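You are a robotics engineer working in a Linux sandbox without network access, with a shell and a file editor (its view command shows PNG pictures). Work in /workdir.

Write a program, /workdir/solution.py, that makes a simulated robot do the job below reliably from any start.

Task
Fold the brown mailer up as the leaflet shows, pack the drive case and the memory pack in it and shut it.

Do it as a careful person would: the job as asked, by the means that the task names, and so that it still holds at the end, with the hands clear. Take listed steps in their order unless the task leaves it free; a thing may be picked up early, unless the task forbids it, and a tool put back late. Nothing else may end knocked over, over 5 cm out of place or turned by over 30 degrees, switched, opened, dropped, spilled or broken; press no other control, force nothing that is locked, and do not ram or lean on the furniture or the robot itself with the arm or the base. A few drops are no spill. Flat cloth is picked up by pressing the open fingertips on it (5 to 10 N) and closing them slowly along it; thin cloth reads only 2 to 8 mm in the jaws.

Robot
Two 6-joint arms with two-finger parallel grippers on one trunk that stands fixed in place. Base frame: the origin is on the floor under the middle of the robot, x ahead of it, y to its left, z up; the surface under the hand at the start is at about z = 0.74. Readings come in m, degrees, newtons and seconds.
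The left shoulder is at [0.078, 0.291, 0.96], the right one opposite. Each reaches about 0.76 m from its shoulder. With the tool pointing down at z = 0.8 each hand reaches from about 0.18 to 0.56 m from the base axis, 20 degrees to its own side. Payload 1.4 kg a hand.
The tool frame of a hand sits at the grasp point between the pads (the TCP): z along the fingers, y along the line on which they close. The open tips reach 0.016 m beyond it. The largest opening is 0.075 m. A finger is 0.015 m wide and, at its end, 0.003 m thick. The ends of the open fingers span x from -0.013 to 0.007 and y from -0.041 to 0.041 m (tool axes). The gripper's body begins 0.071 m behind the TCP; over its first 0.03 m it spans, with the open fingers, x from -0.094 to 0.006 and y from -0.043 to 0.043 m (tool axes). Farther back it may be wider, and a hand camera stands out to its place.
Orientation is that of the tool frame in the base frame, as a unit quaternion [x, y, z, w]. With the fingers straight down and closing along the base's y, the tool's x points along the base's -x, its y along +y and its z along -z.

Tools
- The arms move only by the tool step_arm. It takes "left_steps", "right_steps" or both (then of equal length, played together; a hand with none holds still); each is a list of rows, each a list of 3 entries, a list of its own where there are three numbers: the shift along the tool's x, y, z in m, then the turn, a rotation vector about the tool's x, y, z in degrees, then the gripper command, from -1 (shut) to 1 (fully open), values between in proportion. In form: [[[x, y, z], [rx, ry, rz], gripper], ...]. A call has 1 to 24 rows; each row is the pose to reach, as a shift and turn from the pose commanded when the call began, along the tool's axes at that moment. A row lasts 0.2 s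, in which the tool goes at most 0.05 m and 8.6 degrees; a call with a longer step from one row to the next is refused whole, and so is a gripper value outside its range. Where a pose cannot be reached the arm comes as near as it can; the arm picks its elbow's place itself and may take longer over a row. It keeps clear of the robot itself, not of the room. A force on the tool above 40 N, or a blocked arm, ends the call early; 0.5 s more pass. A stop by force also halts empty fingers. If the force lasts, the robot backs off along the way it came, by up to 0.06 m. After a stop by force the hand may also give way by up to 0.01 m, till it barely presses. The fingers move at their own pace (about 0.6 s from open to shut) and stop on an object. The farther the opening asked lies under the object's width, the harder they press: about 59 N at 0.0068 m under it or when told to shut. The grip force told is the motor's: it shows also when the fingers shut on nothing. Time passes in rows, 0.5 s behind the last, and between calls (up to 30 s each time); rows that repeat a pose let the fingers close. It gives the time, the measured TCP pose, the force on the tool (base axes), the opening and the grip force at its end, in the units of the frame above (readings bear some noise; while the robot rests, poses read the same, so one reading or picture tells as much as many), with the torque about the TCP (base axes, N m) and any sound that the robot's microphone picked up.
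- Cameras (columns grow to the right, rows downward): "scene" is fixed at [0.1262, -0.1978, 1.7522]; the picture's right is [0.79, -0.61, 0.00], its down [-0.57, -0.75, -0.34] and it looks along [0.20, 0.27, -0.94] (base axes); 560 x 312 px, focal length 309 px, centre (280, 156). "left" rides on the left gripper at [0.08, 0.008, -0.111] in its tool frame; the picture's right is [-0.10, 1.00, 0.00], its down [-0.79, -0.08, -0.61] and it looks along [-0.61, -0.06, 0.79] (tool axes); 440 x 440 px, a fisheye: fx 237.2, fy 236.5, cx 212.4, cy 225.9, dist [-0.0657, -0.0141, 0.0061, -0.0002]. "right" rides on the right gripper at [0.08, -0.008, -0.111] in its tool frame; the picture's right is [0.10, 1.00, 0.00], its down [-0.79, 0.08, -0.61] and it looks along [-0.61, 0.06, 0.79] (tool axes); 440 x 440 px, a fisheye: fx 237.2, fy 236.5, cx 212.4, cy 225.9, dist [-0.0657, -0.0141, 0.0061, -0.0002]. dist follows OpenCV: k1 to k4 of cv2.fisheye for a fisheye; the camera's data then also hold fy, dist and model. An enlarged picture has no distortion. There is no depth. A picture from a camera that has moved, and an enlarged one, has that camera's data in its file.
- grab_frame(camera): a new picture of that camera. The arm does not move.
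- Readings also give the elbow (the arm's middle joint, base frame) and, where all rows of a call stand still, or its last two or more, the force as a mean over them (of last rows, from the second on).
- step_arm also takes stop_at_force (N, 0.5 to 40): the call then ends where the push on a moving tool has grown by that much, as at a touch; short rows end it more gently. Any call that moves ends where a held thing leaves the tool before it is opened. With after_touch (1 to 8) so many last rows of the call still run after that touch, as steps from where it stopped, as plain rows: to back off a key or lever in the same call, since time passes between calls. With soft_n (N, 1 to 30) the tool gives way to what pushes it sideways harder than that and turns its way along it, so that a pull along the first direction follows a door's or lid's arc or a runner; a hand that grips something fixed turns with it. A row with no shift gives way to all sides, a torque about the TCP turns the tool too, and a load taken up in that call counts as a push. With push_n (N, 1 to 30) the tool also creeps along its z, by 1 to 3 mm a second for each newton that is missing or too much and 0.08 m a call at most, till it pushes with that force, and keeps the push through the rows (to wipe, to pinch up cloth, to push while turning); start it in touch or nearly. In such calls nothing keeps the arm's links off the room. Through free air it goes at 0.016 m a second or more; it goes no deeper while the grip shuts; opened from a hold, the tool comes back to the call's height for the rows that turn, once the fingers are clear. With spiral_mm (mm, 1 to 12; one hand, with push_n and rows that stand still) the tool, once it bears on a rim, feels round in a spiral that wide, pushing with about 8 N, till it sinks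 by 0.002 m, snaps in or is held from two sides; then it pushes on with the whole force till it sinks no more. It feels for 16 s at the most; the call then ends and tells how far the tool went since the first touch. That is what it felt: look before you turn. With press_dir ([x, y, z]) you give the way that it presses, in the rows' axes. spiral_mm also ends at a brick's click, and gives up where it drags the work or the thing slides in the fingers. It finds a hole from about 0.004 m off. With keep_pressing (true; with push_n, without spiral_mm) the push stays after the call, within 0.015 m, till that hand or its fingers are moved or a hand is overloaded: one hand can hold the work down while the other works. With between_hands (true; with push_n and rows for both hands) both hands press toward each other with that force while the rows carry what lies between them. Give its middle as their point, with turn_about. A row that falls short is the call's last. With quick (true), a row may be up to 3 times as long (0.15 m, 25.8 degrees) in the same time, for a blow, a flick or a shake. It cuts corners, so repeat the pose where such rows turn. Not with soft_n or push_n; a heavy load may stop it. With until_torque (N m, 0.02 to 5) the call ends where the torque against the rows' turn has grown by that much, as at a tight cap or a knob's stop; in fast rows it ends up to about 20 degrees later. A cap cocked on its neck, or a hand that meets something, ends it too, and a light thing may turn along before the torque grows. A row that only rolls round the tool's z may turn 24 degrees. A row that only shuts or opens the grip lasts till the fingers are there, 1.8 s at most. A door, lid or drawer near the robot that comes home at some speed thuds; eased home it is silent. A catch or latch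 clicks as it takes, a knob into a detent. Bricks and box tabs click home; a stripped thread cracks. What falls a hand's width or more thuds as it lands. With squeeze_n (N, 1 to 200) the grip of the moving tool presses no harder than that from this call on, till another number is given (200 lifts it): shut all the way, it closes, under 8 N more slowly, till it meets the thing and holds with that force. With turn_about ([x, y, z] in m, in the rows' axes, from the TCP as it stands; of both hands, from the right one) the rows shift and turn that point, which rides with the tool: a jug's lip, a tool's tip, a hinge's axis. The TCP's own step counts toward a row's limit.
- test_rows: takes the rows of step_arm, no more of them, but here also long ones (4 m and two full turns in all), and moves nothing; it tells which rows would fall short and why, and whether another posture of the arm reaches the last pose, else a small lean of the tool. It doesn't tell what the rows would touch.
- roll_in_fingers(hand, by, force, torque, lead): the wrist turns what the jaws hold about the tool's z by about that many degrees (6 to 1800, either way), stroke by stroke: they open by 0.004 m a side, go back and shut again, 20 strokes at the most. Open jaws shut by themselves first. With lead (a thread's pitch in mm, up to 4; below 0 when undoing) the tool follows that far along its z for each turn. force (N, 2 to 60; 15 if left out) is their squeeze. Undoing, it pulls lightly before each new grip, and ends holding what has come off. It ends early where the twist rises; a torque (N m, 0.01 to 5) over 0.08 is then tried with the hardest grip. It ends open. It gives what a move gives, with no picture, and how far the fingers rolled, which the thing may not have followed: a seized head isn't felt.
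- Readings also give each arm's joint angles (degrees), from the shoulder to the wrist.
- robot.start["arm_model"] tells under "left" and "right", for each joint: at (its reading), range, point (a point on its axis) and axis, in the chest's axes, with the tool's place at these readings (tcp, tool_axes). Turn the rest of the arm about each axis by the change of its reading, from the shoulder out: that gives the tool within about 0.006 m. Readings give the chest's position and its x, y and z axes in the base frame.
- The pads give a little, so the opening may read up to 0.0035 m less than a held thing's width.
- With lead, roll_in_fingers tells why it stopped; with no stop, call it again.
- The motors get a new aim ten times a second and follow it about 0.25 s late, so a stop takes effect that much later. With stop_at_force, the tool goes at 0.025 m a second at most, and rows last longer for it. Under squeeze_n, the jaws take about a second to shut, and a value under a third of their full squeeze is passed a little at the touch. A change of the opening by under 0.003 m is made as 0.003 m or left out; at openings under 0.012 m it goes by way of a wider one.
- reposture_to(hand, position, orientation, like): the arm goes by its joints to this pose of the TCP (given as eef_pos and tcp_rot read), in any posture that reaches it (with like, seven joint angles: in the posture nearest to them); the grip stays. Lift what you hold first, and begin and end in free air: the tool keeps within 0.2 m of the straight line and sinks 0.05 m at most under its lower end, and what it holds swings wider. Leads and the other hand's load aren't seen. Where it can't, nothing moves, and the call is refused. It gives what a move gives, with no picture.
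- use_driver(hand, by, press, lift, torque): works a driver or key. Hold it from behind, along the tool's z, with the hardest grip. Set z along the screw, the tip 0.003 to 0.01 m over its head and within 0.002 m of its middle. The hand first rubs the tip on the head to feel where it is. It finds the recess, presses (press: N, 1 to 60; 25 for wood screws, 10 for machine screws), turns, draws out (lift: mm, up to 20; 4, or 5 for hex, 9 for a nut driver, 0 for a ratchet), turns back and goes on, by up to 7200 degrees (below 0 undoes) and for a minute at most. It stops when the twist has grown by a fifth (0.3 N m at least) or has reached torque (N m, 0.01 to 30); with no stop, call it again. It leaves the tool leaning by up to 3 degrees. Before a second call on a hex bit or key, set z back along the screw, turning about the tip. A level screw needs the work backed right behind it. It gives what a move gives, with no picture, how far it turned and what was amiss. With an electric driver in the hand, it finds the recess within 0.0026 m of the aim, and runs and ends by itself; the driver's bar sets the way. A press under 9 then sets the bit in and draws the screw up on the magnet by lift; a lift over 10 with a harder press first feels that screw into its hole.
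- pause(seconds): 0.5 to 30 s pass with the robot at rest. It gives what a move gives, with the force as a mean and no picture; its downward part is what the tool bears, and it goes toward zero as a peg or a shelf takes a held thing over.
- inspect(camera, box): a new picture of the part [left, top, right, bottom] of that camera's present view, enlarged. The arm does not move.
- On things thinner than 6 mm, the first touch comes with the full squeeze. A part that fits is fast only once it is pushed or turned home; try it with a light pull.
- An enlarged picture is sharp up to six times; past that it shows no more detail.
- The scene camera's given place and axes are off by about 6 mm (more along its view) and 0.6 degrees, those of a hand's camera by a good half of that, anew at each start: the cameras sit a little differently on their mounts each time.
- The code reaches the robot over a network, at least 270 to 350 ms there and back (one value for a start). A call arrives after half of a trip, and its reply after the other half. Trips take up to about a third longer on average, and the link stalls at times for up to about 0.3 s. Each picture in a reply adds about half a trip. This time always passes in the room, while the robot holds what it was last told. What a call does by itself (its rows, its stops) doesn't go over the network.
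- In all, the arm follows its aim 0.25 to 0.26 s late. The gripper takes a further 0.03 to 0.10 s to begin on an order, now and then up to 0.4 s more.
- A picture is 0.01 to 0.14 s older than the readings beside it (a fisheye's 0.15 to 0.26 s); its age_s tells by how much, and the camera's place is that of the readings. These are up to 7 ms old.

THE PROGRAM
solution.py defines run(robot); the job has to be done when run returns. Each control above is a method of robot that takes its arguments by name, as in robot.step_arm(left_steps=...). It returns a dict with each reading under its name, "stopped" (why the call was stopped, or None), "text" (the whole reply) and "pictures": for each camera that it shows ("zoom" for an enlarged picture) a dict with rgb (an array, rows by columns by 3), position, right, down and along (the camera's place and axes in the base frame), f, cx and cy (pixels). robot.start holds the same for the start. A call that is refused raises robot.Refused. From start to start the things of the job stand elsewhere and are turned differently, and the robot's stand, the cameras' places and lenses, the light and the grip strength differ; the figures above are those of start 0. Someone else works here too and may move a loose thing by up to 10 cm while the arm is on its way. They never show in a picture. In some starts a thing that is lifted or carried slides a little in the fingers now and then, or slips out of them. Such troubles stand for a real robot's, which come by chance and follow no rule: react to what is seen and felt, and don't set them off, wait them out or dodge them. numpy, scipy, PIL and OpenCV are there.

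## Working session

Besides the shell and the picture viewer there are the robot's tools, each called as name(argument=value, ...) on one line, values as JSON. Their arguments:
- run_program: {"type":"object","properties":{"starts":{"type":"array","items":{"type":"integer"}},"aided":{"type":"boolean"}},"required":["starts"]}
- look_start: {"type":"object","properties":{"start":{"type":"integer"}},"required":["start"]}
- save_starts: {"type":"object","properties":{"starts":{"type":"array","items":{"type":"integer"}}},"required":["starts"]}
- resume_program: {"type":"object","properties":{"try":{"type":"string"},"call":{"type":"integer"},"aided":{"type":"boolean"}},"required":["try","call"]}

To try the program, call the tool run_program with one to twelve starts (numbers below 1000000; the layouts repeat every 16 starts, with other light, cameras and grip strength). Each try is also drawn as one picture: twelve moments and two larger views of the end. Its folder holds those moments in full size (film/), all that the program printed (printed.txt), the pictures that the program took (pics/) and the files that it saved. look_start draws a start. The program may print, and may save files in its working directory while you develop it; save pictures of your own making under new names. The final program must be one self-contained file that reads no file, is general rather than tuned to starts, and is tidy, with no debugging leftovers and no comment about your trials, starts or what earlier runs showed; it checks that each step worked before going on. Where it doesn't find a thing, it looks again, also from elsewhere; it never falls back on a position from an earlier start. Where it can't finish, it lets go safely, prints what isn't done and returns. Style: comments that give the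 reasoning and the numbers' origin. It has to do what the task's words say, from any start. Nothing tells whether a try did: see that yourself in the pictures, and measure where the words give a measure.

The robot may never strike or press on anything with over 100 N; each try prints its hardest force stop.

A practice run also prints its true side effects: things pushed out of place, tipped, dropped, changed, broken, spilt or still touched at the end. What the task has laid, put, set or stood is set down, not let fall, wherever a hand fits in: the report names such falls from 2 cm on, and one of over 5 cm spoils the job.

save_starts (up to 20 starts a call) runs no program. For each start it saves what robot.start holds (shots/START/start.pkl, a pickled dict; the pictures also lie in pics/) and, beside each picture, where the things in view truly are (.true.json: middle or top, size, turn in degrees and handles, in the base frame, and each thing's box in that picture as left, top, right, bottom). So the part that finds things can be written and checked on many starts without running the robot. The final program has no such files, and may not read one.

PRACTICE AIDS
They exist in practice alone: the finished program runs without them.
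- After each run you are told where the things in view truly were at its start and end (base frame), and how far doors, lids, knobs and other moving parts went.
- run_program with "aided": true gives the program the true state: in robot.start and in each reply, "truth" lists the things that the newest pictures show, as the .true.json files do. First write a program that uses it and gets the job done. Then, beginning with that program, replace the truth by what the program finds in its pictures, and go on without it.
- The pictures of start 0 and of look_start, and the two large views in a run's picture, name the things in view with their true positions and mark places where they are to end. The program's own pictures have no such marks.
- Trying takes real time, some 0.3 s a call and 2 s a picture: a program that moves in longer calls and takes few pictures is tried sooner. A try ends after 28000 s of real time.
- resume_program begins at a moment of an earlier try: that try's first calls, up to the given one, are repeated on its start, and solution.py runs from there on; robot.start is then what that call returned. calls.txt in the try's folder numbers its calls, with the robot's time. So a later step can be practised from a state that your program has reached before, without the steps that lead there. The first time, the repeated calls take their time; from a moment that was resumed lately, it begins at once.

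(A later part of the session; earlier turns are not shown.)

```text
truly, parts that move: brown mailer front wall turns from 90 (shut) to 0 (open) degrees: 0 at the start, 0 to 144.8 on the way, 89.2 at the end; brown mailer left outer wall turns from 90 (shut) to 0 (open) degrees: -0 at the start, -0.1 to 90.4 on the way, 89.6 at the end; brown mailer right front ear turns from 90 (shut) to 0 (open) degrees: -0 at the start, -23.4 to 142.2 on the way, 89.5 at the end; brown mailer left wall top turns from 90 (shut) to 0 (open) degrees: 0 at the start, 0 to 98 on the way, 92.8 at the end; brown mailer left back ear turns from 90 (shut) to 0 (open) degrees: 0 at the start, -23.2 to 142.1 on the way, 89.5 at the end; brown mailer left inner wall turns from 90 (shut) to 0 (open) degrees: 0 at the start, 0 to 109.8 on the way, 86.5 at the end; brown mailer left front ear turns from 90 (shut) to 0 (open) degrees: -0 at the start, -23.4 to 143.4 on the way, 89.5 at the end; brown mailer right outer wall turns from 90 (shut) to 0 (open) degrees: -0 at the start, -0 to 90.4 on the way, 89.5 at the end
The mailer is folded, packed and shut.

start 621007: the program ran to its end; ended at 1044 s after 517 calls; force stops 1, the hardest at 56 N; side effects: none; picture: runs/123_start621007/film.png
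truly, at the start (base frame, m): brown mailer middle [0.358, -0.137, 0.741], turned -48.0 degrees; drive case middle [0.315, 0.313, 0.748], turned -173.0 degrees; brown mailer inside top [0.361, -0.135, 0.743], turned -48.0 degrees; memory pack middle [0.293, -0.359, 0.748], turned 133.0 degrees; brown mailer front wall middle [0.295, -0.193, 0.741], turned to 0.0 degrees (shut 90.0, open 0.0); brown mailer right front ear middle [0.372, -0.277, 0.741], turned to -0.0 degrees (shut 90.0, open 0.0); brown mailer right outer wall middle [0.44, -0.23, 0.741], turned to -0.0 degrees (shut 90.0, open 0.0); brown mailer left inner wall middle [0.23, 0.005, 0.741], turned to 0.0 degrees (shut 90.0, open 0.0); brown mailer left wall top middle [0.252, -0.02, 0.741], turned to 0.0 degrees (shut 90.0, open 0.0); brown mailer right wall top middle [0.463, -0.255, 0.741], turned to 0.0 degrees (shut 90.0, open 0.0); brown mailer left back ear middle [0.344, 0.003, 0.741], turned to 0.0 degrees (shut 90.0, open 0.0); brown mailer left outer wall middle [0.275, -0.045, 0.741], turned to -0.0 degrees (shut 90.0, open 0.0); brown mailer left front ear middle [0.22, -0.108, 0.741], turned to -0.0 degrees (shut 90.0, open 0.0); brown mailer right inner wall middle [0.485, -0.28, 0.741], turned to 0.0 degrees (shut 90.0, open 0.0); brown mailer back wall middle [0.421, -0.081, 0.741], turned to -0.0 degrees (shut 90.0, open 0.0); brown mailer right back ear middle [0.495, -0.167, 0.741], turned to 0.0 degrees (shut 90.0, open 0.0)
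truly, at the end (base frame, m): brown mailer right wall top middle [0.425, -0.088, 0.802], turned to 91.5 degrees (shut 90.0, open 0.0); brown mailer right outer wall middle [0.425, -0.091, 0.772], turned to 89.5 degrees (shut 90.0, open 0.0); brown mailer right lid wing middle [0.426, -0.08, 0.778], turned to 90.3 degrees (shut 90.0, open 0.0); brown mailer left wall top middle [0.422, 0.092, 0.802], turned to 92.9 degrees (shut 90.0, open 0.0); brown mailer left outer wall middle [0.422, 0.096, 0.772], turned to 89.6 degrees (shut 90.0, open 0.0); brown mailer left inner wall middle [0.422, 0.089, 0.772], turned to 86.4 degrees (shut 90.0, open 0.0); brown mailer left lid wing middle [0.423, 0.084, 0.778], turned to 90.7 degrees (shut 90.0, open 0.0); brown mailer lid middle [0.424, 0.002, 0.8], turned to 91.4 degrees (shut 90.0, open 0.0); brown mailer back wall middle [0.477, 0.003, 0.772], turned to 91.0 degrees (shut 90.0, open 0.0); mailer leaflet middle [0.711, -0.114, 0.873], turned -101.0 degrees; brown mailer tuck flap middle [0.372, 0.001, 0.771], turned to 88.1 degrees (shut 90.0, open 0.0); brown mailer front wall middle [0.369, 0.001, 0.772], turned to 89.4 degrees (shut 90.0, open 0.0)
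truly, parts that move: brown mailer front wall turns from 90 (shut) to 0 (open) degrees: 0 at the start, 0 to 145.5 on the way, 89.4 at the end; brown mailer right front ear turns from 90 (shut) to 0 (open) degrees: -0 at the start, -25.4 to 143.9 on the way, 89.5 at the end; brown mailer right outer wall turns from 90 (shut) to 0 (open) degrees: -0 at the start, -0 to 90.5 on the way, 89.5 at the end; brown mailer left inner wall turns from 90 (shut) to 0 (open) degrees: 0 at the start, 0 to 108 on the way, 86.4 at the end; brown mailer left wall top turns from 90 (shut) to 0 (open) degrees: 0 at the start, 0 to 97.6 on the way, 92.9 at the end; brown mailer right wall top turns from 90 (shut) to 0 (open) degrees: 0 at the start, 0 to 99.7 on the way, 91.5 at the end; brown mailer left back ear turns from 90 (shut) to 0 (open) degrees: 0 at the start, -25.6 to 141.9 on the way, 89.5 at the end; brown mailer left outer wall turns from 90 (shut) to 0 (open) degrees: -0 at the start, -0.1 to 90.4 on the way, 89.6 at the end
Trouble in shutting the lid: stopped in row 2 (right hand): the force on the tool passed its limit at 56 N (the readings are from after the stop); the commanded pose is now the measured one.
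The mailer is folded, packed and shut.

start 628015: the program ran to its end; ended at 1032 s after 505 calls; force stops 0; side effects: none; picture: runs/123_start628015/film.png
truly, at the start (base frame, m): brown mailer middle [0.358, -0.137, 0.741], turned -48.0 degrees; drive case middle [0.315, 0.313, 0.748], turned -173.0 degrees; brown mailer inside top [0.361, -0.135, 0.743], turned -48.0 degrees; memory pack middle [0.293, -0.359, 0.748], turned 133.0 degrees; brown mailer front wall middle [0.295, -0.193, 0.741], turned to 0.0 degrees (shut 90.0, open 0.0); brown mailer right front ear middle [0.372, -0.277, 0.741], turned to -0.0 degrees (shut 90.0, open 0.0); brown mailer right outer wall middle [0.44, -0.23, 0.741], turned to -0.0 degrees (shut 90.0, open 0.0); brown mailer right wall top middle [0.463, -0.255, 0.741], turned to 0.0 degrees (shut 90.0, open 0.0); brown mailer left front ear middle [0.22, -0.108, 0.741], turned to -0.0 degrees (shut 90.0, open 0.0); brown mailer right inner wall middle [0.485, -0.28, 0.741], turned to 0.0 degrees (shut 90.0, open 0.0); brown mailer back wall middle [0.421, -0.081, 0.741], turned to -0.0 degrees (shut 90.0, open 0.0); brown mailer right back ear middle [0.495, -0.167, 0.741], turned to 0.0 degrees (shut 90.0, open 0.0); brown mailer left outer wall middle [0.275, -0.045, 0.741], turned to -0.0 degrees (shut 90.0, open 0.0); brown mailer left wall top middle [0.252, -0.02, 0.741], turned to 0.0 degrees (shut 90.0, open 0.0); brown mailer left back ear middle [0.344, 0.003, 0.741], turned to 0.0 degrees (shut 90.0, open 0.0); brown mailer left inner wall middle [0.23, 0.005, 0.741], turned to 0.0 degrees (shut 90.0, open 0.0)
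truly, at the end (base frame, m): brown mailer right wall top middle [0.43, -0.088, 0.802], turned to 91.5 degrees (shut 90.0, open 0.0); brown mailer right outer wall middle [0.43, -0.091, 0.772], turned to 89.6 degrees (shut 90.0, open 0.0); brown mailer right inner wall middle [0.43, -0.084, 0.772], turned to 87.8 degrees (shut 90.0, open 0.0); brown mailer right lid wing middle [0.43, -0.079, 0.778], turned to 91.4 degrees (shut 90.0, open 0.0); brown mailer left wall top middle [0.425, 0.092, 0.802], turned to 92.9 degrees (shut 90.0, open 0.0); brown mailer left outer wall middle [0.425, 0.096, 0.772], turned to 89.6 degrees (shut 90.0, open 0.0); brown mailer left inner wall middle [0.425, 0.088, 0.772], turned to 86.5 degrees (shut 90.0, open 0.0); brown mailer left lid wing middle [0.426, 0.083, 0.778], turned to 91.6 degrees (shut 90.0, open 0.0); brown mailer lid middle [0.428, 0.002, 0.8], turned to 91.3 degrees (shut 90.0, open 0.0); brown mailer back wall middle [0.481, 0.004, 0.772], turned to 91.2 degrees (shut 90.0, open 0.0); brown mailer tuck flap middle [0.376, 0.001, 0.771], turned to 88.3 degrees (shut 90.0, open 0.0); brown mailer front wall middle [0.373, 0.001, 0.772], turned to 89.2 degrees (shut 90.0, open 0.0); mailer leaflet middle [0.711, -0.114, 0.873], turned -101.0 degrees
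truly, parts that move: brown mailer front wall turns from 90 (shut) to 0 (open) degrees: 0 at the start, 0 to 145 on the way, 89.2 at the end; brown mailer right front ear turns from 90 (shut) to 0 (open) degrees: -0 at the start, -24.1 to 142.4 on the way, 89.5 at the end; brown mailer right outer wall turns from 90 (shut) to 0 (open) degrees: -0 at the start, -0 to 90.4 on the way, 89.6 at the end; brown mailer right wall top turns from 90 (shut) to 0 (open) degrees: 0 at the start, 0 to 98.7 on the way, 91.5 at the end; brown mailer left front ear turns from 90 (shut) to 0 (open) degrees: -0 at the start, -24.1 to 141.3 on the way, 89.5 at the end; brown mailer right inner wall turns from 90 (shut) to 0 (open) degrees: 0 at the start, 0 to 108.8 on the way, 87.8 at the end; brown mailer back wall turns from 90 (shut) to 0 (open) degrees: -0 at the start, -0.1 to 147.1 on the way, 91.2 at the end; brown mailer right back ear turns from 90 (shut) to 0 (open) degrees: 0 at the start, -25.9 to 143.8 on the way, 89.5 at the end
The mailer is folded, packed and shut.

start 635002: the program ran to its end; ended at 914 s after 470 calls; force stops 0; side effects: none; picture: runs/123_start635002/film.png
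truly, at the start (base frame, m): brown mailer middle [0.337, 0.064, 0.741], turned -111.0 degrees; drive case middle [0.361, 0.39, 0.748], turned -6.0 degrees; brown mailer inside top [0.341, 0.062, 0.743], turned -111.0 degrees; memory pack middle [0.409, -0.26, 0.748], turned 80.0 degrees; brown mailer right outer wall middle [0.293, -0.052, 0.741], turned to -0.0 degrees (shut 90.0, open 0.0); brown mailer right wall top middle [0.281, -0.084, 0.741], turned to 0.0 degrees (shut 90.0, open 0.0); brown mailer right inner wall middle [0.269, -0.115, 0.741], turned to 0.0 degrees (shut 90.0, open 0.0); brown mailer right front ear middle [0.219, -0.013, 0.741], turned to -0.0 degrees (shut 90.0, open 0.0); brown mailer right back ear middle [0.375, -0.072, 0.741], turned to 0.0 degrees (shut 90.0, open 0.0); brown mailer front wall middle [0.258, 0.094, 0.741], turned to 0.0 degrees (shut 90.0, open 0.0); brown mailer left front ear middle [0.3, 0.2, 0.741], turned to -0.0 degrees (shut 90.0, open 0.0); brown mailer left wall top middle [0.393, 0.211, 0.741], turned to 0.0 degrees (shut 90.0, open 0.0); brown mailer left outer wall middle [0.381, 0.18, 0.741], turned to -0.0 degrees (shut 90.0, open 0.0); brown mailer back wall middle [0.416, 0.034, 0.741], turned to -0.0 degrees (shut 90.0, open 0.0); brown mailer left inner wall middle [0.405, 0.242, 0.741], turned to 0.0 degrees (shut 90.0, open 0.0); brown mailer right lid wing middle [0.457, -0.093, 0.741], turned to 0.0 degrees (shut 90.0, open 0.0)
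truly, at the end (base frame, m): brown mailer right wall top middle [0.431, -0.083, 0.802], turned to 91.9 degrees (shut 90.0, open 0.0); brown mailer right outer wall middle [0.431, -0.086, 0.772], turned to 89.6 degrees (shut 90.0, open 0.0); brown mailer right lid wing middle [0.432, -0.074, 0.778], turned to 90.6 degrees (shut 90.0, open 0.0); brown mailer right inner wall middle [0.431, -0.079, 0.772], turned to 87.4 degrees (shut 90.0, open 0.0); brown mailer left wall top middle [0.427, 0.098, 0.802], turned to 93.6 degrees (shut 90.0, open 0.0); brown mailer left outer wall middle [0.427, 0.101, 0.772], turned to 89.6 degrees (shut 90.0, open 0.0); brown mailer left inner wall middle [0.427, 0.094, 0.772], turned to 85.7 degrees (shut 90.0, open 0.0); brown mailer left lid wing middle [0.428, 0.089, 0.778], turned to 90.0 degrees (shut 90.0, open 0.0); brown mailer lid middle [0.429, 0.007, 0.8], turned to 91.3 degrees (shut 90.0, open 0.0); brown mailer back wall middle [0.482, 0.008, 0.772], turned to 91.2 degrees (shut 90.0, open 0.0); brown mailer tuck flap middle [0.378, 0.006, 0.771], turned to 88.3 degrees (shut 90.0, open 0.0); brown mailer front wall middle [0.375, 0.006, 0.772], turned to 89.2 degrees (shut 90.0, open 0.0); mailer leaflet middle [0.747, 0.03, 0.873], turned -89.0 degrees
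truly, parts that move: brown mailer right outer wall turns from 90 (shut) to 0 (open) degrees: -0 at the start, -0 to 90.4 on the way, 89.6 at the end; brown mailer right wall top turns from 90 (shut) to 0 (open) degrees: 0 at the start, 0 to 99 on the way, 91.9 at the end; brown mailer right inner wall turns from 90 (shut) to 0 (open) degrees: 0 at the start, 0 to 106.3 on the way, 87.4 at the end; brown mailer right front ear turns from 90 (shut) to 0 (open) degrees: -0 at the start, -23.1 to 139.8 on the way, 89.5 at the end; brown mailer right back ear turns from 90 (shut) to 0 (open) degrees: 0 at the start, -24.4 to 145 on the way, 89.5 at the end; brown mailer front wall turns from 90 (shut) to 0 (open) degrees: 0 at the start, 0 to 144.7 on the way, 89.2 at the end; brown mailer left front ear turns from 90 (shut) to 0 (open) degrees: -0 at the start, -23.1 to 142.2 on the way, 89.5 at the end; brown mailer left wall top turns from 90 (shut) to 0 (open) degrees: 0 at the start, 0 to 98.1 on the way, 93.6 at the end
The mailer is folded, packed and shut.

start 642011: the program ran to its end; ended at 962 s after 481 calls; force stops 0; side effects: none; picture: runs/123_start642011/film.png
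truly, at the start (base frame, m): brown mailer middle [0.366, -0.089, 0.741], turned -58.0 degrees; drive case middle [0.458, 0.315, 0.748], turned 44.0 degrees; brown mailer inside top [0.37, -0.087, 0.743], turned -58.0 degrees; memory pack middle [0.424, -0.356, 0.748], turned -37.0 degrees; brown mailer right front ear middle [0.356, -0.23, 0.741], turned to -0.0 degrees (shut 90.0, open 0.0); yellow plug middle [0.612, -0.678, 0.745], turned -88.0 degrees; brown mailer right inner wall middle [0.468, -0.251, 0.741], turned to 0.0 degrees (shut 90.0, open 0.0); purple lead middle [0.491, -0.847, 0.743]; brown mailer right wall top middle [0.45, -0.223, 0.741], turned to 0.0 degrees (shut 90.0, open 0.0); brown mailer left inner wall middle [0.265, 0.073, 0.741], turned to 0.0 degrees (shut 90.0, open 0.0); brown mailer right outer wall middle [0.432, -0.195, 0.741], turned to -0.0 degrees (shut 90.0, open 0.0)
truly, at the end (base frame, m): brown mailer right wall top middle [0.434, -0.089, 0.802], turned to 91.5 degrees (shut 90.0, open 0.0); brown mailer right outer wall middle [0.434, -0.092, 0.772], turned to 89.5 degrees (shut 90.0, open 0.0); brown mailer right lid wing middle [0.435, -0.081, 0.778], turned to 90.0 degrees (shut 90.0, open 0.0); brown mailer left wall top middle [0.429, 0.092, 0.802], turned to 93.6 degrees (shut 90.0, open 0.0); brown mailer left outer wall middle [0.429, 0.095, 0.772], turned to 89.6 degrees (shut 90.0, open 0.0); brown mailer left inner wall middle [0.43, 0.088, 0.772], turned to 85.7 degrees (shut 90.0, open 0.0); brown mailer lid middle [0.432, 0.001, 0.8], turned to 91.3 degrees (shut 90.0, open 0.0); brown mailer back wall middle [0.485, 0.003, 0.772], turned to 91.2 degrees (shut 90.0, open 0.0); brown mailer tuck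 flap middle [0.38, 0.0, 0.771], turned to 88.3 degrees (shut 90.0, open 0.0); brown mailer front wall middle [0.377, 0.0, 0.772], turned to 89.2 degrees (shut 90.0, open 0.0); mailer leaflet middle [0.792, 0.071, 0.873], turned -85.0 degrees
truly, parts that move: brown mailer right front ear turns from 90 (shut) to 0 (open) degrees: -0 at the start, -22.8 to 142.7 on the way, 89.5 at the end; brown mailer right inner wall turns from 90 (shut) to 0 (open) degrees: 0 at the start, 0 to 106.5 on the way, 87.8 at the end; brown mailer right wall top turns from 90 (shut) to 0 (open) degrees: 0 at the start, 0 to 98.9 on the way, 91.5 at the end; brown mailer left inner wall turns from 90 (shut) to 0 (open) degrees: 0 at the start, 0 to 109.6 on the way, 85.7 at the end; brown mailer right outer wall turns from 90 (shut) to 0 (open) degrees: -0 at the start, -0 to 90.4 on the way, 89.5 at the end; brown mailer front wall turns from 90 (shut) to 0 (open) degrees: 0 at the start, 0 to 144.6 on the way, 89.2 at the end; brown mailer right back ear turns from 90 (shut) to 0 (open) degrees: 0 at the start, -24.2 to 140.5 on the way, 89.5 at the end; brown mailer left back ear turns from 90 (shut) to 0 (open) degrees: 0 at the start, -24.2 to 141.1 on the way, 89.5 at the end
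The mailer is folded, packed and shut.

start 649005: the program ran to its end; ended at 928 s after 469 calls; force stops 0; side effects: none; picture: runs/123_start649005/film.png
truly, at the start (base frame, m): brown mailer middle [0.335, 0.01, 0.741], turned -63.0 degrees; drive case middle [0.351, 0.369, 0.748], turned 11.0 degrees; brown mailer inside top [0.339, 0.012, 0.743], turned -63.0 degrees; memory pack middle [0.344, -0.303, 0.748], turned 70.0 degrees; brown mailer left back ear middle [0.359, 0.149, 0.741], turned to 0.0 degrees (shut 90.0, open 0.0); brown mailer left lid wing middle [0.439, 0.178, 0.741], turned to 0.0 degrees (shut 90.0, open 0.0); brown mailer left outer wall middle [0.28, 0.121, 0.741], turned to -0.0 degrees (shut 90.0, open 0.0); brown mailer left wall top middle [0.265, 0.151, 0.741], turned to 0.0 degrees (shut 90.0, open 0.0); brown mailer left inner wall middle [0.25, 0.181, 0.741], turned to 0.0 degrees (shut 90.0, open 0.0); brown mailer right front ear middle [0.312, -0.129, 0.741], turned to -0.0 degrees (shut 90.0, open 0.0); brown mailer back wall middle [0.411, 0.048, 0.741], turned to -0.0 degrees (shut 90.0, open 0.0); brown mailer right outer wall middle [0.391, -0.101, 0.741], turned to -0.0 degrees (shut 90.0, open 0.0); brown mailer right wall top middle [0.406, -0.131, 0.741], turned to 0.0 degrees (shut 90.0, open 0.0); brown mailer lid middle [0.485, 0.085, 0.741], turned to -0.0 degrees (shut 90.0, open 0.0); brown mailer front wall middle [0.26, -0.028, 0.741], turned to 0.0 degrees (shut 90.0, open 0.0); brown mailer right inner wall middle [0.421, -0.161, 0.741], turned to 0.0 degrees (shut 90.0, open 0.0)
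truly, at the end (base frame, m): brown mailer right wall top middle [0.425, -0.084, 0.802], turned to 92.9 degrees (shut 90.0, open 0.0); brown mailer right outer wall middle [0.425, -0.088, 0.772], turned to 89.6 degrees (shut 90.0, open 0.0); brown mailer right lid wing middle [0.426, -0.076, 0.778], turned to 90.3 degrees (shut 90.0, open 0.0); brown mailer right inner wall middle [0.425, -0.081, 0.772], turned to 86.4 degrees (shut 90.0, open 0.0); brown mailer left wall top middle [0.421, 0.096, 0.802], turned to 92.8 degrees (shut 90.0, open 0.0); brown mailer left outer wall middle [0.42, 0.099, 0.772], turned to 89.6 degrees (shut 90.0, open 0.0); brown mailer left inner wall middle [0.421, 0.092, 0.772], turned to 86.5 degrees (shut 90.0, open 0.0); brown mailer left lid wing middle [0.422, 0.088, 0.778], turned to 90.0 degrees (shut 90.0, open 0.0); brown mailer lid middle [0.423, 0.006, 0.8], turned to 91.2 degrees (shut 90.0, open 0.0); brown mailer back wall middle [0.476, 0.007, 0.772], turned to 91.2 degrees (shut 90.0, open 0.0); brown mailer tuck flap middle [0.371, 0.004, 0.771], turned to 88.4 degrees (shut 90.0, open 0.0); brown mailer front wall middle [0.368, 0.004, 0.772], turned to 89.2 degrees (shut 90.0, open 0.0); mailer leaflet middle [0.732, 0.103, 0.873], turned -91.0 degrees
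truly, parts that move: brown mailer left back ear turns from 90 (shut) to 0 (open) degrees: 0 at the start, -26 to 142.1 on the way, 89.5 at the end; brown mailer left lid wing turns from 90 (shut) to 0 (open) degrees: 0 at the start, 0 to 151.8 on the way, 90 at the end; brown mailer left outer wall turns from 90 (shut) to 0 (open) degrees: -0 at the start, -0.1 to 90.4 on the way, 89.6 at the end; brown mailer left wall top turns from 90 (shut) to 0 (open) degrees: 0 at the start, 0 to 98.1 on the way, 92.8 at the end; brown mailer left inner wall turns from 90 (shut) to 0 (open) degrees: 0 at the start, 0 to 110.8 on the way, 86.5 at the end; brown mailer right front ear turns from 90 (shut) to 0 (open) degrees: -0 at the start, -23.4 to 138.6 on the way, 89.5 at the end; brown mailer back wall turns from 90 (shut) to 0 (open) degrees: -0 at the start, -0.1 to 147 on the way, 91.2 at the end; brown mailer right outer wall turns from 90 (shut) to 0 (open) degrees: -0 at the start, -0 to 90.5 on the way, 89.6 at the end
The mailer is folded, packed and shut.

start 656002: the program ran to its end; ended at 1026 s after 506 calls; force stops 0; side effects: none; picture: runs/123_start656002/film.png
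truly, at the start (base frame, m): brown mailer middle [0.499, -0.13, 0.741], turned 33.0 degrees; drive case middle [0.515, 0.312, 0.748], turned -113.0 degrees; brown mailer inside top [0.497, -0.127, 0.743], turned 33.0 degrees; memory pack middle [0.518, -0.355, 0.748], turned -94.0 degrees; brown mailer left inner wall middle [0.34, -0.235, 0.741], turned to 0.0 degrees (shut 90.0, open 0.0); brown mailer left front ear middle [0.45, -0.262, 0.741], turned to -0.0 degrees (shut 90.0, open 0.0); brown mailer left wall top middle [0.367, -0.217, 0.741], turned to 0.0 degrees (shut 90.0, open 0.0); brown mailer left outer wall middle [0.396, -0.198, 0.741], turned to -0.0 degrees (shut 90.0, open 0.0); brown mailer tuck flap middle [0.363, 0.076, 0.741], turned to -0.0 degrees (shut 90.0, open 0.0)
truly, at the end (base frame, m): brown mailer right wall top middle [0.433, -0.098, 0.802], turned to 91.2 degrees (shut 90.0, open 0.0); brown mailer right outer wall middle [0.433, -0.101, 0.772], turned to 89.6 degrees (shut 90.0, open 0.0); brown mailer right lid wing middle [0.434, -0.09, 0.778], turned to 89.2 degrees (shut 90.0, open 0.0); brown mailer right inner wall middle [0.433, -0.094, 0.772], turned to 88.1 degrees (shut 90.0, open 0.0); brown mailer left wall top middle [0.432, 0.082, 0.802], turned to 93.6 degrees (shut 90.0, open 0.0); brown mailer left outer wall middle [0.432, 0.086, 0.772], turned to 89.6 degrees (shut 90.0, open 0.0); brown mailer left inner wall middle [0.432, 0.079, 0.772], turned to 85.7 degrees (shut 90.0, open 0.0); brown mailer left lid wing middle [0.433, 0.074, 0.778], turned to 90.4 degrees (shut 90.0, open 0.0); brown mailer lid middle [0.433, -0.008, 0.8], turned to 91.3 degrees (shut 90.0, open 0.0); brown mailer back wall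 middle [0.486, -0.007, 0.772], turned to 91.2 degrees (shut 90.0, open 0.0); brown mailer tuck flap middle [0.381, -0.008, 0.771], turned to 88.3 degrees (shut 90.0, open 0.0); brown mailer front wall middle [0.378, -0.008, 0.772], turned to 89.2 degrees (shut 90.0, open 0.0); mailer leaflet middle [0.856, -0.046, 0.873], turned -90.0 degrees
truly, parts that move: brown mailer left inner wall turns from 90 (shut) to 0 (open) degrees: 0 at the start, 0 to 109 on the way, 85.7 at the end; brown mailer left front ear turns from 90 (shut) to 0 (open) degrees: -0 at the start, -18.1 to 139.3 on the way, 89.5 at the end; brown mailer left wall top turns from 90 (shut) to 0 (open) degrees: 0 at the start, 0 to 98.8 on the way, 93.6 at the end; brown mailer left outer wall turns from 90 (shut) to 0 (open) degrees: -0 at the start, -0.1 to 90.4 on the way, 89.6 at the end; brown mailer tuck flap turns from 90 (shut) to 0 (open) degrees: -0 at the start, -0.7 to 126.1 on the way, 88.3 at the end; brown mailer left back ear turns from 90 (shut) to 0 (open) degrees: 0 at the start, -24.3 to 141 on the way, 89.5 at the end; brown mailer front wall turns from 90 (shut) to 0 (open) degrees: 0 at the start, 0 to 142.9 on the way, 89.2 at the end; brown mailer lid turns from 90 (shut) to 0 (open) degrees: -0 at the start, -4 to 91.3 on the way, 91.3 at the end
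The mailer is folded, packed and shut.

start 663009: the program ran to its end; ended at 968 s after 487 calls; force stops 0; side effects: none; picture: runs/123_start663009/film.png
truly, at the start (base frame, m): brown mailer middle [0.447, -0.158, 0.741], turned -55.0 degrees; drive case middle [0.471, 0.293, 0.748], turned -29.0 degrees; brown mailer inside top [0.45, -0.156, 0.743], turned -55.0 degrees; memory pack middle [0.501, -0.435, 0.748], turned -10.0 degrees; brown mailer right front ear middle [0.444, -0.299, 0.741], turned to -0.0 degrees (shut 90.0, open 0.0); brown mailer front wall middle [0.378, -0.207, 0.741], turned to 0.0 degrees (shut 90.0, open 0.0)
truly, at the end (base frame, m): brown mailer right wall top middle [0.422, -0.095, 0.802], turned to 91.7 degrees (shut 90.0, open 0.0); brown mailer right outer wall middle [0.422, -0.099, 0.772], turned to 89.5 degrees (shut 90.0, open 0.0); brown mailer right inner wall middle [0.422, -0.092, 0.772], turned to 87.6 degrees (shut 90.0, open 0.0); brown mailer right lid wing middle [0.423, -0.087, 0.778], turned to 91.1 degrees (shut 90.0, open 0.0); brown mailer left wall top middle [0.422, 0.085, 0.802], turned to 93.6 degrees (shut 90.0, open 0.0); brown mailer left outer wall middle [0.422, 0.088, 0.772], turned to 89.6 degrees (shut 90.0, open 0.0); brown mailer left inner wall middle [0.422, 0.081, 0.772], turned to 85.7 degrees (shut 90.0, open 0.0); brown mailer left lid wing middle [0.423, 0.077, 0.778], turned to 90.2 degrees (shut 90.0, open 0.0); brown mailer lid middle [0.422, -0.005, 0.8], turned to 91.3 degrees (shut 90.0, open 0.0); brown mailer back wall middle [0.475, -0.005, 0.772], turned to 91.2 degrees (shut 90.0, open 0.0); brown mailer tuck flap middle [0.371, -0.005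, 0.771], turned to 88.3 degrees (shut 90.0, open 0.0); brown mailer front wall middle [0.368, -0.005, 0.772], turned to 89.2 degrees (shut 90.0, open 0.0); mailer leaflet middle [0.839, -0.032, 0.873], turned -81.0 degrees
truly, parts that move: brown mailer right front ear turns from 90 (shut) to 0 (open) degrees: -0 at the start, -23.6 to 141.5 on the way, 89.5 at the end; brown mailer front wall turns from 90 (shut) to 0 (open) degrees: 0 at the start, 0 to 144.9 on the way, 89.2 at the end; brown mailer right outer wall turns from 90 (shut) to 0 (open) degrees: -0 at the start, -0 to 90.4 on the way, 89.5 at the end; brown mailer right wall top turns from 90 (shut) to 0 (open) degrees: 0 at the start, 0 to 99.5 on the way, 91.7 at the end; brown mailer right inner wall turns from 90 (shut) to 0 (open) degrees: 0 at the start, 0 to 105.2 on the way, 87.6 at the end; brown mailer left front ear turns from 90 (shut) to 0 (open) degrees: -0 at the start, -23.6 to 141.7 on the way, 89.5 at the end; brown mailer right back ear turns from 90 (shut) to 0 (open) degrees: 0 at the start, -23.3 to 141.9 on the way, 89.5 at the end; brown mailer left wall top turns from 90 (shut) to 0 (open) degrees: 0 at the start, 0 to 94.9 on the way, 93.6 at the end
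The mailer is folded, packed and shut.

start 670012: the program ran to its end; ended at 949 s after 476 calls; force stops 0; side effects: none; picture: runs/123_start670012/film.png
truly, at the start (base frame, m): brown mailer middle [0.459, -0.015, 0.741], turned -79.0 degrees; drive case middle [0.561, 0.254, 0.748], turned -173.0 degrees; brown mailer inside top [0.462, -0.014, 0.743], turned -79.0 degrees; memory pack middle [0.519, -0.301, 0.748], turned -61.0 degrees; brown mailer left inner wall middle [0.422, 0.173, 0.741], turned to 0.0 degrees (shut 90.0, open 0.0); brown mailer left wall top middle [0.429, 0.14, 0.741], turned to 0.0 degrees (shut 90.0, open 0.0); brown mailer right front ear middle [0.398, -0.142, 0.741], turned to -0.0 degrees (shut 90.0, open 0.0); brown mailer right inner wall middle [0.495, -0.203, 0.741], turned to 0.0 degrees (shut 90.0, open 0.0)
truly, at the end (base frame, m): brown mailer middle [0.435, -0.008, 0.741], turned -89.0 degrees; brown mailer right wall top middle [0.437, -0.098, 0.802], turned to 91.4 degrees (shut 90.0, open 0.0); brown mailer right outer wall middle [0.437, -0.101, 0.772], turned to 89.5 degrees (shut 90.0, open 0.0); brown mailer right inner wall middle [0.437, -0.094, 0.772], turned to 87.9 degrees (shut 90.0, open 0.0); brown mailer right lid wing middle [0.438, -0.089, 0.778], turned to 91.0 degrees (shut 90.0, open 0.0); brown mailer left wall top middle [0.434, 0.082, 0.802], turned to 93.6 degrees (shut 90.0, open 0.0); brown mailer left outer wall middle [0.434, 0.086, 0.772], turned to 89.6 degrees (shut 90.0, open 0.0); brown mailer left inner wall middle [0.434, 0.079, 0.772], turned to 85.7 degrees (shut 90.0, open 0.0); brown mailer left lid wing middle [0.435, 0.074, 0.778],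 turned to 91.1 degrees (shut 90.0, open 0.0); brown mailer lid middle [0.436, -0.008, 0.8], turned to 91.3 degrees (shut 90.0, open 0.0); brown mailer back wall middle [0.489, -0.007, 0.772], turned to 91.2 degrees (shut 90.0, open 0.0); brown mailer tuck flap middle [0.384, -0.009, 0.771], turned to 88.3 degrees (shut 90.0, open 0.0); brown mailer front wall middle [0.381, -0.009, 0.772], turned to 89.2 degrees (shut 90.0, open 0.0); mailer leaflet middle [0.886, -0.057, 0.873], turned -90.0 degrees
truly, parts that move: brown mailer left inner wall turns from 90 (shut) to 0 (open) degrees: 0 at the start, 0 to 107.6 on the way, 85.7 at the end; brown mailer left wall top turns from 90 (shut) to 0 (open) degrees: 0 at the start, 0 to 97.7 on the way, 93.6 at the end; brown mailer right front ear turns from 90 (shut) to 0 (open) degrees: -0 at the start, -22.8 to 141.5 on the way, 89.5 at the end; brown mailer right inner wall turns from 90 (shut) to 0 (open) degrees: 0 at the start, 0 to 110.4 on the way, 87.9 at the end; brown mailer right wall top turns from 90 (shut) to 0 (open) degrees: 0 at the start, 0 to 99.8 on the way, 91.4 at the end; brown mailer right outer wall turns from 90 (shut) to 0 (open) degrees: -0 at the start, -0 to 90.4 on the way, 89.5 at the end; brown mailer left front ear turns from 90 (shut) to 0 (open) degrees: -0 at the start, -22.8 to 142.3 on the way, 89.5 at the end; brown mailer left outer wall turns from 90 (shut) to 0 (open) degrees: -0 at the start, -0.1 to 90.5 on the way, 89.6 at the end
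The mailer is folded, packed and shut.

start 677017: the program ran to its end; ended at 1043 s after 522 calls; force stops 0; side effects: none; picture: runs/123_start677017/film.png
truly, at the start (base frame, m): brown mailer middle [0.341, -0.098, 0.741], turned -129.0 degrees; drive case middle [0.426, 0.233, 0.748], turned 14.0 degrees; brown mailer inside top [0.344, -0.101, 0.743], turned -129.0 degrees; memory pack middle [0.328, -0.467, 0.748], turned -17.0 degrees; brown mailer right lid wing middle [0.405, -0.286, 0.741], turned to 0.0 degrees (shut 90.0, open 0.0); brown mailer right back ear middle [0.333, -0.239, 0.741], turned to 0.0 degrees (shut 90.0, open 0.0); brown mailer right inner wall middle [0.22, -0.246, 0.741], turned to 0.0 degrees (shut 90.0, open 0.0); brown mailer right wall top middle [0.241, -0.221, 0.741], turned to 0.0 degrees (shut 90.0, open 0.0); brown mailer right outer wall middle [0.262, -0.194, 0.741], turned to -0.0 degrees (shut 90.0, open 0.0); brown mailer lid middle [0.47, -0.204, 0.741], turned to -0.0 degrees (shut 90.0, open 0.0); brown mailer back wall middle [0.406, -0.152, 0.741], turned to -0.0 degrees (shut 90.0, open 0.0); brown mailer tuck flap middle [0.532, -0.255, 0.741], turned to -0.0 degrees (shut 90.0, open 0.0); brown mailer right front ear middle [0.204, -0.134, 0.741], turned to -0.0 degrees (shut 90.0, open 0.0); brown mailer left lid wing middle [0.537, -0.124, 0.741], turned to 0.0 degrees (shut 90.0, open 0.0); brown mailer front wall middle [0.276, -0.045, 0.741], turned to 0.0 degrees (shut 90.0, open 0.0); brown mailer left back ear middle [0.477, -0.063, 0.741], turned to 0.0 degrees (shut 90.0, open 0.0)
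truly, at the end (base frame, m): brown mailer right wall top middle [0.442, -0.088, 0.802], turned to 91.6 degrees (shut 90.0, open 0.0); brown mailer right outer wall middle [0.442, -0.091, 0.772], turned to 89.6 degrees (shut 90.0, open 0.0); brown mailer right lid wing middle [0.443, -0.08, 0.778], turned to 89.7 degrees (shut 90.0, open 0.0); brown mailer right inner wall middle [0.442, -0.084, 0.772], turned to 87.8 degrees (shut 90.0, open 0.0); brown mailer left wall top middle [0.434, 0.092, 0.802], turned to 93.2 degrees (shut 90.0, open 0.0); brown mailer left outer wall middle [0.434, 0.095, 0.772], turned to 89.6 degrees (shut 90.0, open 0.0); brown mailer left inner wall middle [0.434, 0.088, 0.772], turned to 86.1 degrees (shut 90.0, open 0.0); brown mailer left lid wing middle [0.435, 0.084, 0.778], turned to 89.3 degrees (shut 90.0, open 0.0); brown mailer lid middle [0.438, 0.002, 0.8], turned to 91.3 degrees (shut 90.0, open 0.0); brown mailer back wall middle [0.491, 0.004, 0.772], turned to 91.2 degrees (shut 90.0, open 0.0); mailer leaflet middle [0.723, -0.141, 0.873], turned -98.0 degrees; brown mailer tuck flap middle [0.387, 0.0, 0.771], turned to 88.3 degrees (shut 90.0, open 0.0); brown mailer front wall middle [0.384, 0.0, 0.772], turned to 89.2 degrees (shut 90.0, open 0.0)
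truly, parts that move: brown mailer right lid wing turns from 90 (shut) to 0 (open) degrees: 0 at the start, 0 to 151.1 on the way, 89.7 at the end; brown mailer right back ear turns from 90 (shut) to 0 (open) degrees: 0 at the start, -22.5 to 139.7 on the way, 89.5 at the end; brown mailer right inner wall turns from 90 (shut) to 0 (open) degrees: 0 at the start, -0.1 to 105.8 on the way, 87.8 at the end; brown mailer right wall top turns from 90 (shut) to 0 (open) degrees: 0 at the start, -0.1 to 99.9 on the way, 91.6 at the end; brown mailer right outer wall turns from 90 (shut) to 0 (open) degrees: -0 at the start, -0 to 90.4 on the way, 89.6 at the end; brown mailer lid turns from 90 (shut) to 0 (open) degrees: -0 at the start, -1.5 to 91.3 on the way, 91.3 at the end; brown mailer back wall turns from 90 (shut) to 0 (open) degrees: -0 at the start, -0.1 to 145.9 on the way, 91.2 at the end; brown mailer tuck flap turns from 90 (shut) to 0 (open) degrees: -0 at the start, -1.5 to 126.4 on the way, 88.3 at the end
Trouble in packing the drive case: stopped in row 13 (left hand): the held thing left the tool; the commanded pose is now the measured one.
The mailer is folded, packed and shut.
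```

```bash
cd /workdir; python3 dev/packed.py 123 /tmp/p123.png; grep -H . runs/123_*/printed.txt | cut -c1-200
```

```text
runs/123_start600010/printed.txt:The mailer is folded, packed and shut.
runs/123_start607003/printed.txt:The mailer is folded, packed and shut.
runs/123_start614013/printed.txt:The mailer is folded, packed and shut.
runs/123_start621007/printed.txt:Trouble in shutting the lid: stopped in row 2 (right hand): the force on the tool passed its limit at 56 N (the readings are from after the stop); the commanded pose i
runs/123_start621007/printed.txt:The mailer is folded, packed and shut.
runs/123_start628015/printed.txt:The mailer is folded, packed and shut.
runs/123_start635002/printed.txt:The mailer is folded, packed and shut.
runs/123_start642011/printed.txt:The mailer is folded, packed and shut.
runs/123_start649005/printed.txt:The mailer is folded, packed and shut.
runs/123_start656002/printed.txt:The mailer is folded, packed and shut.
runs/123_start663009/printed.txt:The mailer is folded, packed and shut.
runs/123_start670012/printed.txt:The mailer is folded, packed and shut.
runs/123_start677017/printed.txt:Trouble in packing the drive case: stopped in row 13 (left hand): the held thing left the tool; the commanded pose is now the measured one.
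runs/123_start677017/printed.txt:The mailer is folded, packed and shut.
```

View /tmp/p123.png

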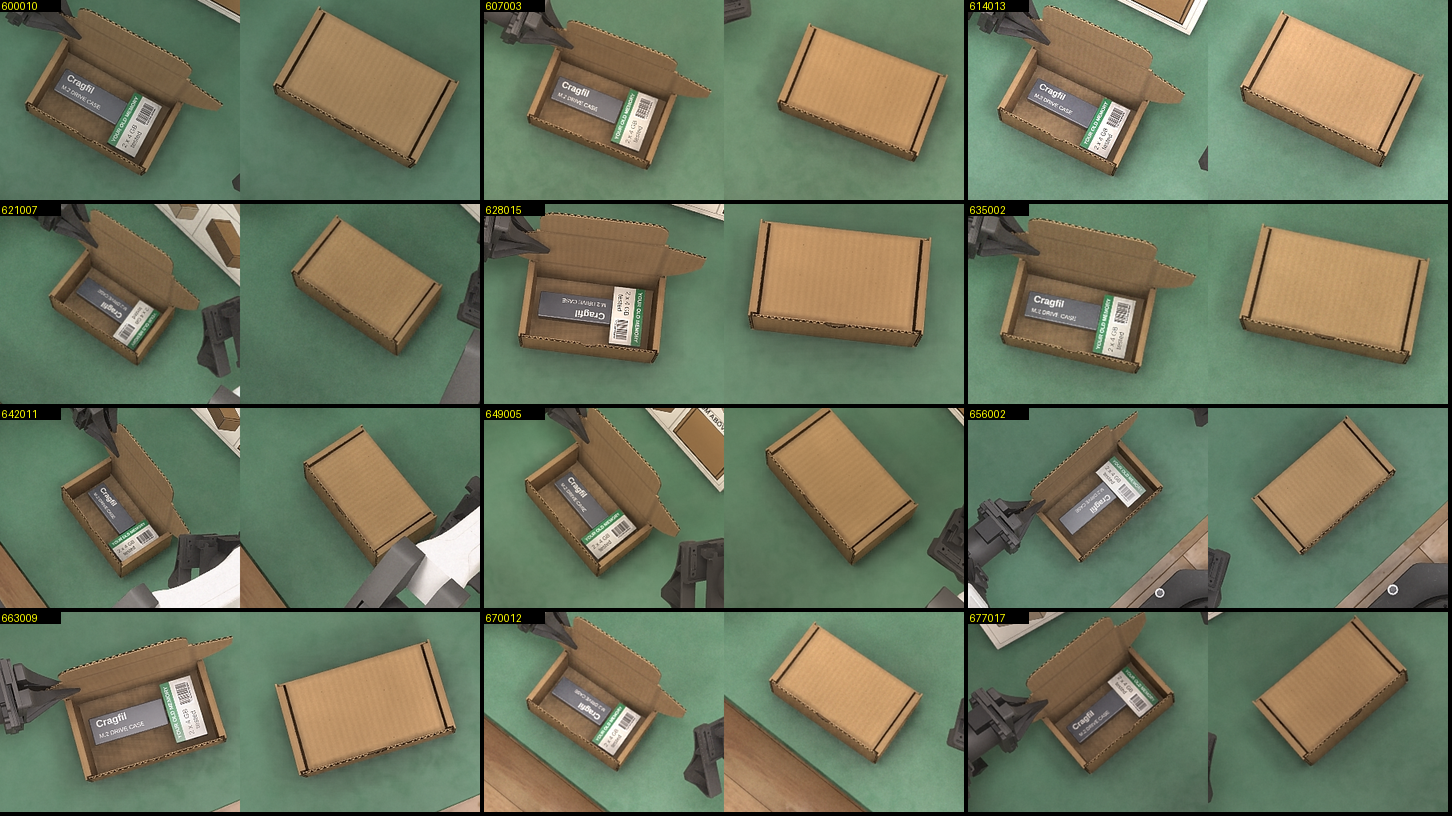

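```bash
cd /workdir && cmp solution.py dev/final_118.py && echo same && wc solution.py && ls runs | tail -15 && cat runs/123_start621007/printed.txt | tail -40
```

```text
same
  2518  16294 124324 solution.py
121_start319
122_start303
122_start319
123_start600010
123_start607003
123_start614013
123_start621007
123_start628015
123_start635002
123_start642011
123_start649005
123_start656002
123_start663009
123_start670012
123_start677017
Trouble in shutting the lid: stopped in row 2 (right hand): the force on the tool passed its limit at 56 N (the readings are from after the stop); the commanded pose is now the measured one.
The mailer is folded, packed and shut.
```

```bash
cd /workdir && ls runs/123_start621007 && tail -80 runs/123_start621007/calls.txt | cut -c1-260; ls runs/123_start621007/pics | tail -30
```

```text
calls.txt
film
film.png
pics
printed.txt
solution.py
438 883.8 s inspect
439 884.4 s grab_frame
440 885.0 s grab_frame
441 887.1 s step_arm
442 891.9 s step_arm
443 893.4 s step_arm
444 895.1 s step_arm
445 896.4 s step_arm
446 897.8 s step_arm
447 899.9 s step_arm
448 901.4 s step_arm
449 902.9 s step_arm
450 904.5 s step_arm
451 906.3 s step_arm
452 913.1 s pause
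453 916.8 s step_arm
454 917.2 s inspect
455 917.7 s grab_frame
456 918.3 s grab_frame
457 923.2 s step_arm
458 924.3 s step_arm
459 925.4 s step_arm
460 926.4 s step_arm
461 929.1 s step_arm
462 930.8 s step_arm
463 932.5 s step_arm
464 934.0 s step_arm
465 935.4 s step_arm
466 936.5 s step_arm
467 943.3 s pause
468 947.8 s step_arm
469 948.2 s inspect
470 948.7 s grab_frame
471 949.3 s grab_frame
472 955.5 s step_arm
473 957.2 s step_arm
474 958.9 s step_arm
475 960.6 s step_arm
476 962.2 s step_arm
477 963.9 s step_arm
478 965.6 s step_arm
479 967.3 s step_arm
480 969.8 s step_arm
481 970.2 s inspect
482 970.7 s grab_frame
483 971.3 s grab_frame
484 973.9 s step_arm
485 975.4 s step_arm
486 977.3 s step_arm
487 979.2 s step_arm
488 981.2 s step_arm
489 983.1 s step_arm
490 985.8 s step_arm
491 987.7 s step_arm
492 989.5 s step_arm
493 992.5 s step_arm
494 994.5 s step_arm
495 996.3 s step_arm
496 996.7 s inspect
497 997.3 s grab_frame
498 997.8 s grab_frame
499 1001.9 s step_arm
500 1003.1 s step_arm
501 1005.8 s step_arm
502 1006.1 s inspect
503 1006.6 s grab_frame
504 1007.2 s grab_frame
505 1012.0 s step_arm
506 1013.3 s step_arm
507 1014.4 s step_arm
508 1015.5 s step_arm
509 1024.4 s pause
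510 1027.5 s step_arm
511 1029.1 s step_arm
512 1032.0 s step_arm
513 1036.2 s step_arm
514 1042.0 s pause
515 1042.4 s inspect
516 1042.9 s grab_frame
517 1043.5 s grab_frame
521_zoom.json
521_zoom.png
522_left.json
522_left.png
523_right.json
523_right.png
533_zoom.json
533_zoom.png
534_left.json
534_left.png
535_right.json
535_right.png
549_zoom.json
549_zoom.png
550_left.json
550_left.png
551_right.json
551_right.png
555_zoom.json
555_zoom.png
556_left.json
556_left.png
557_right.json
557_right.png
569_zoom.json
569_zoom.png
570_left.json
570_left.png
571_right.json
571_right.png
```

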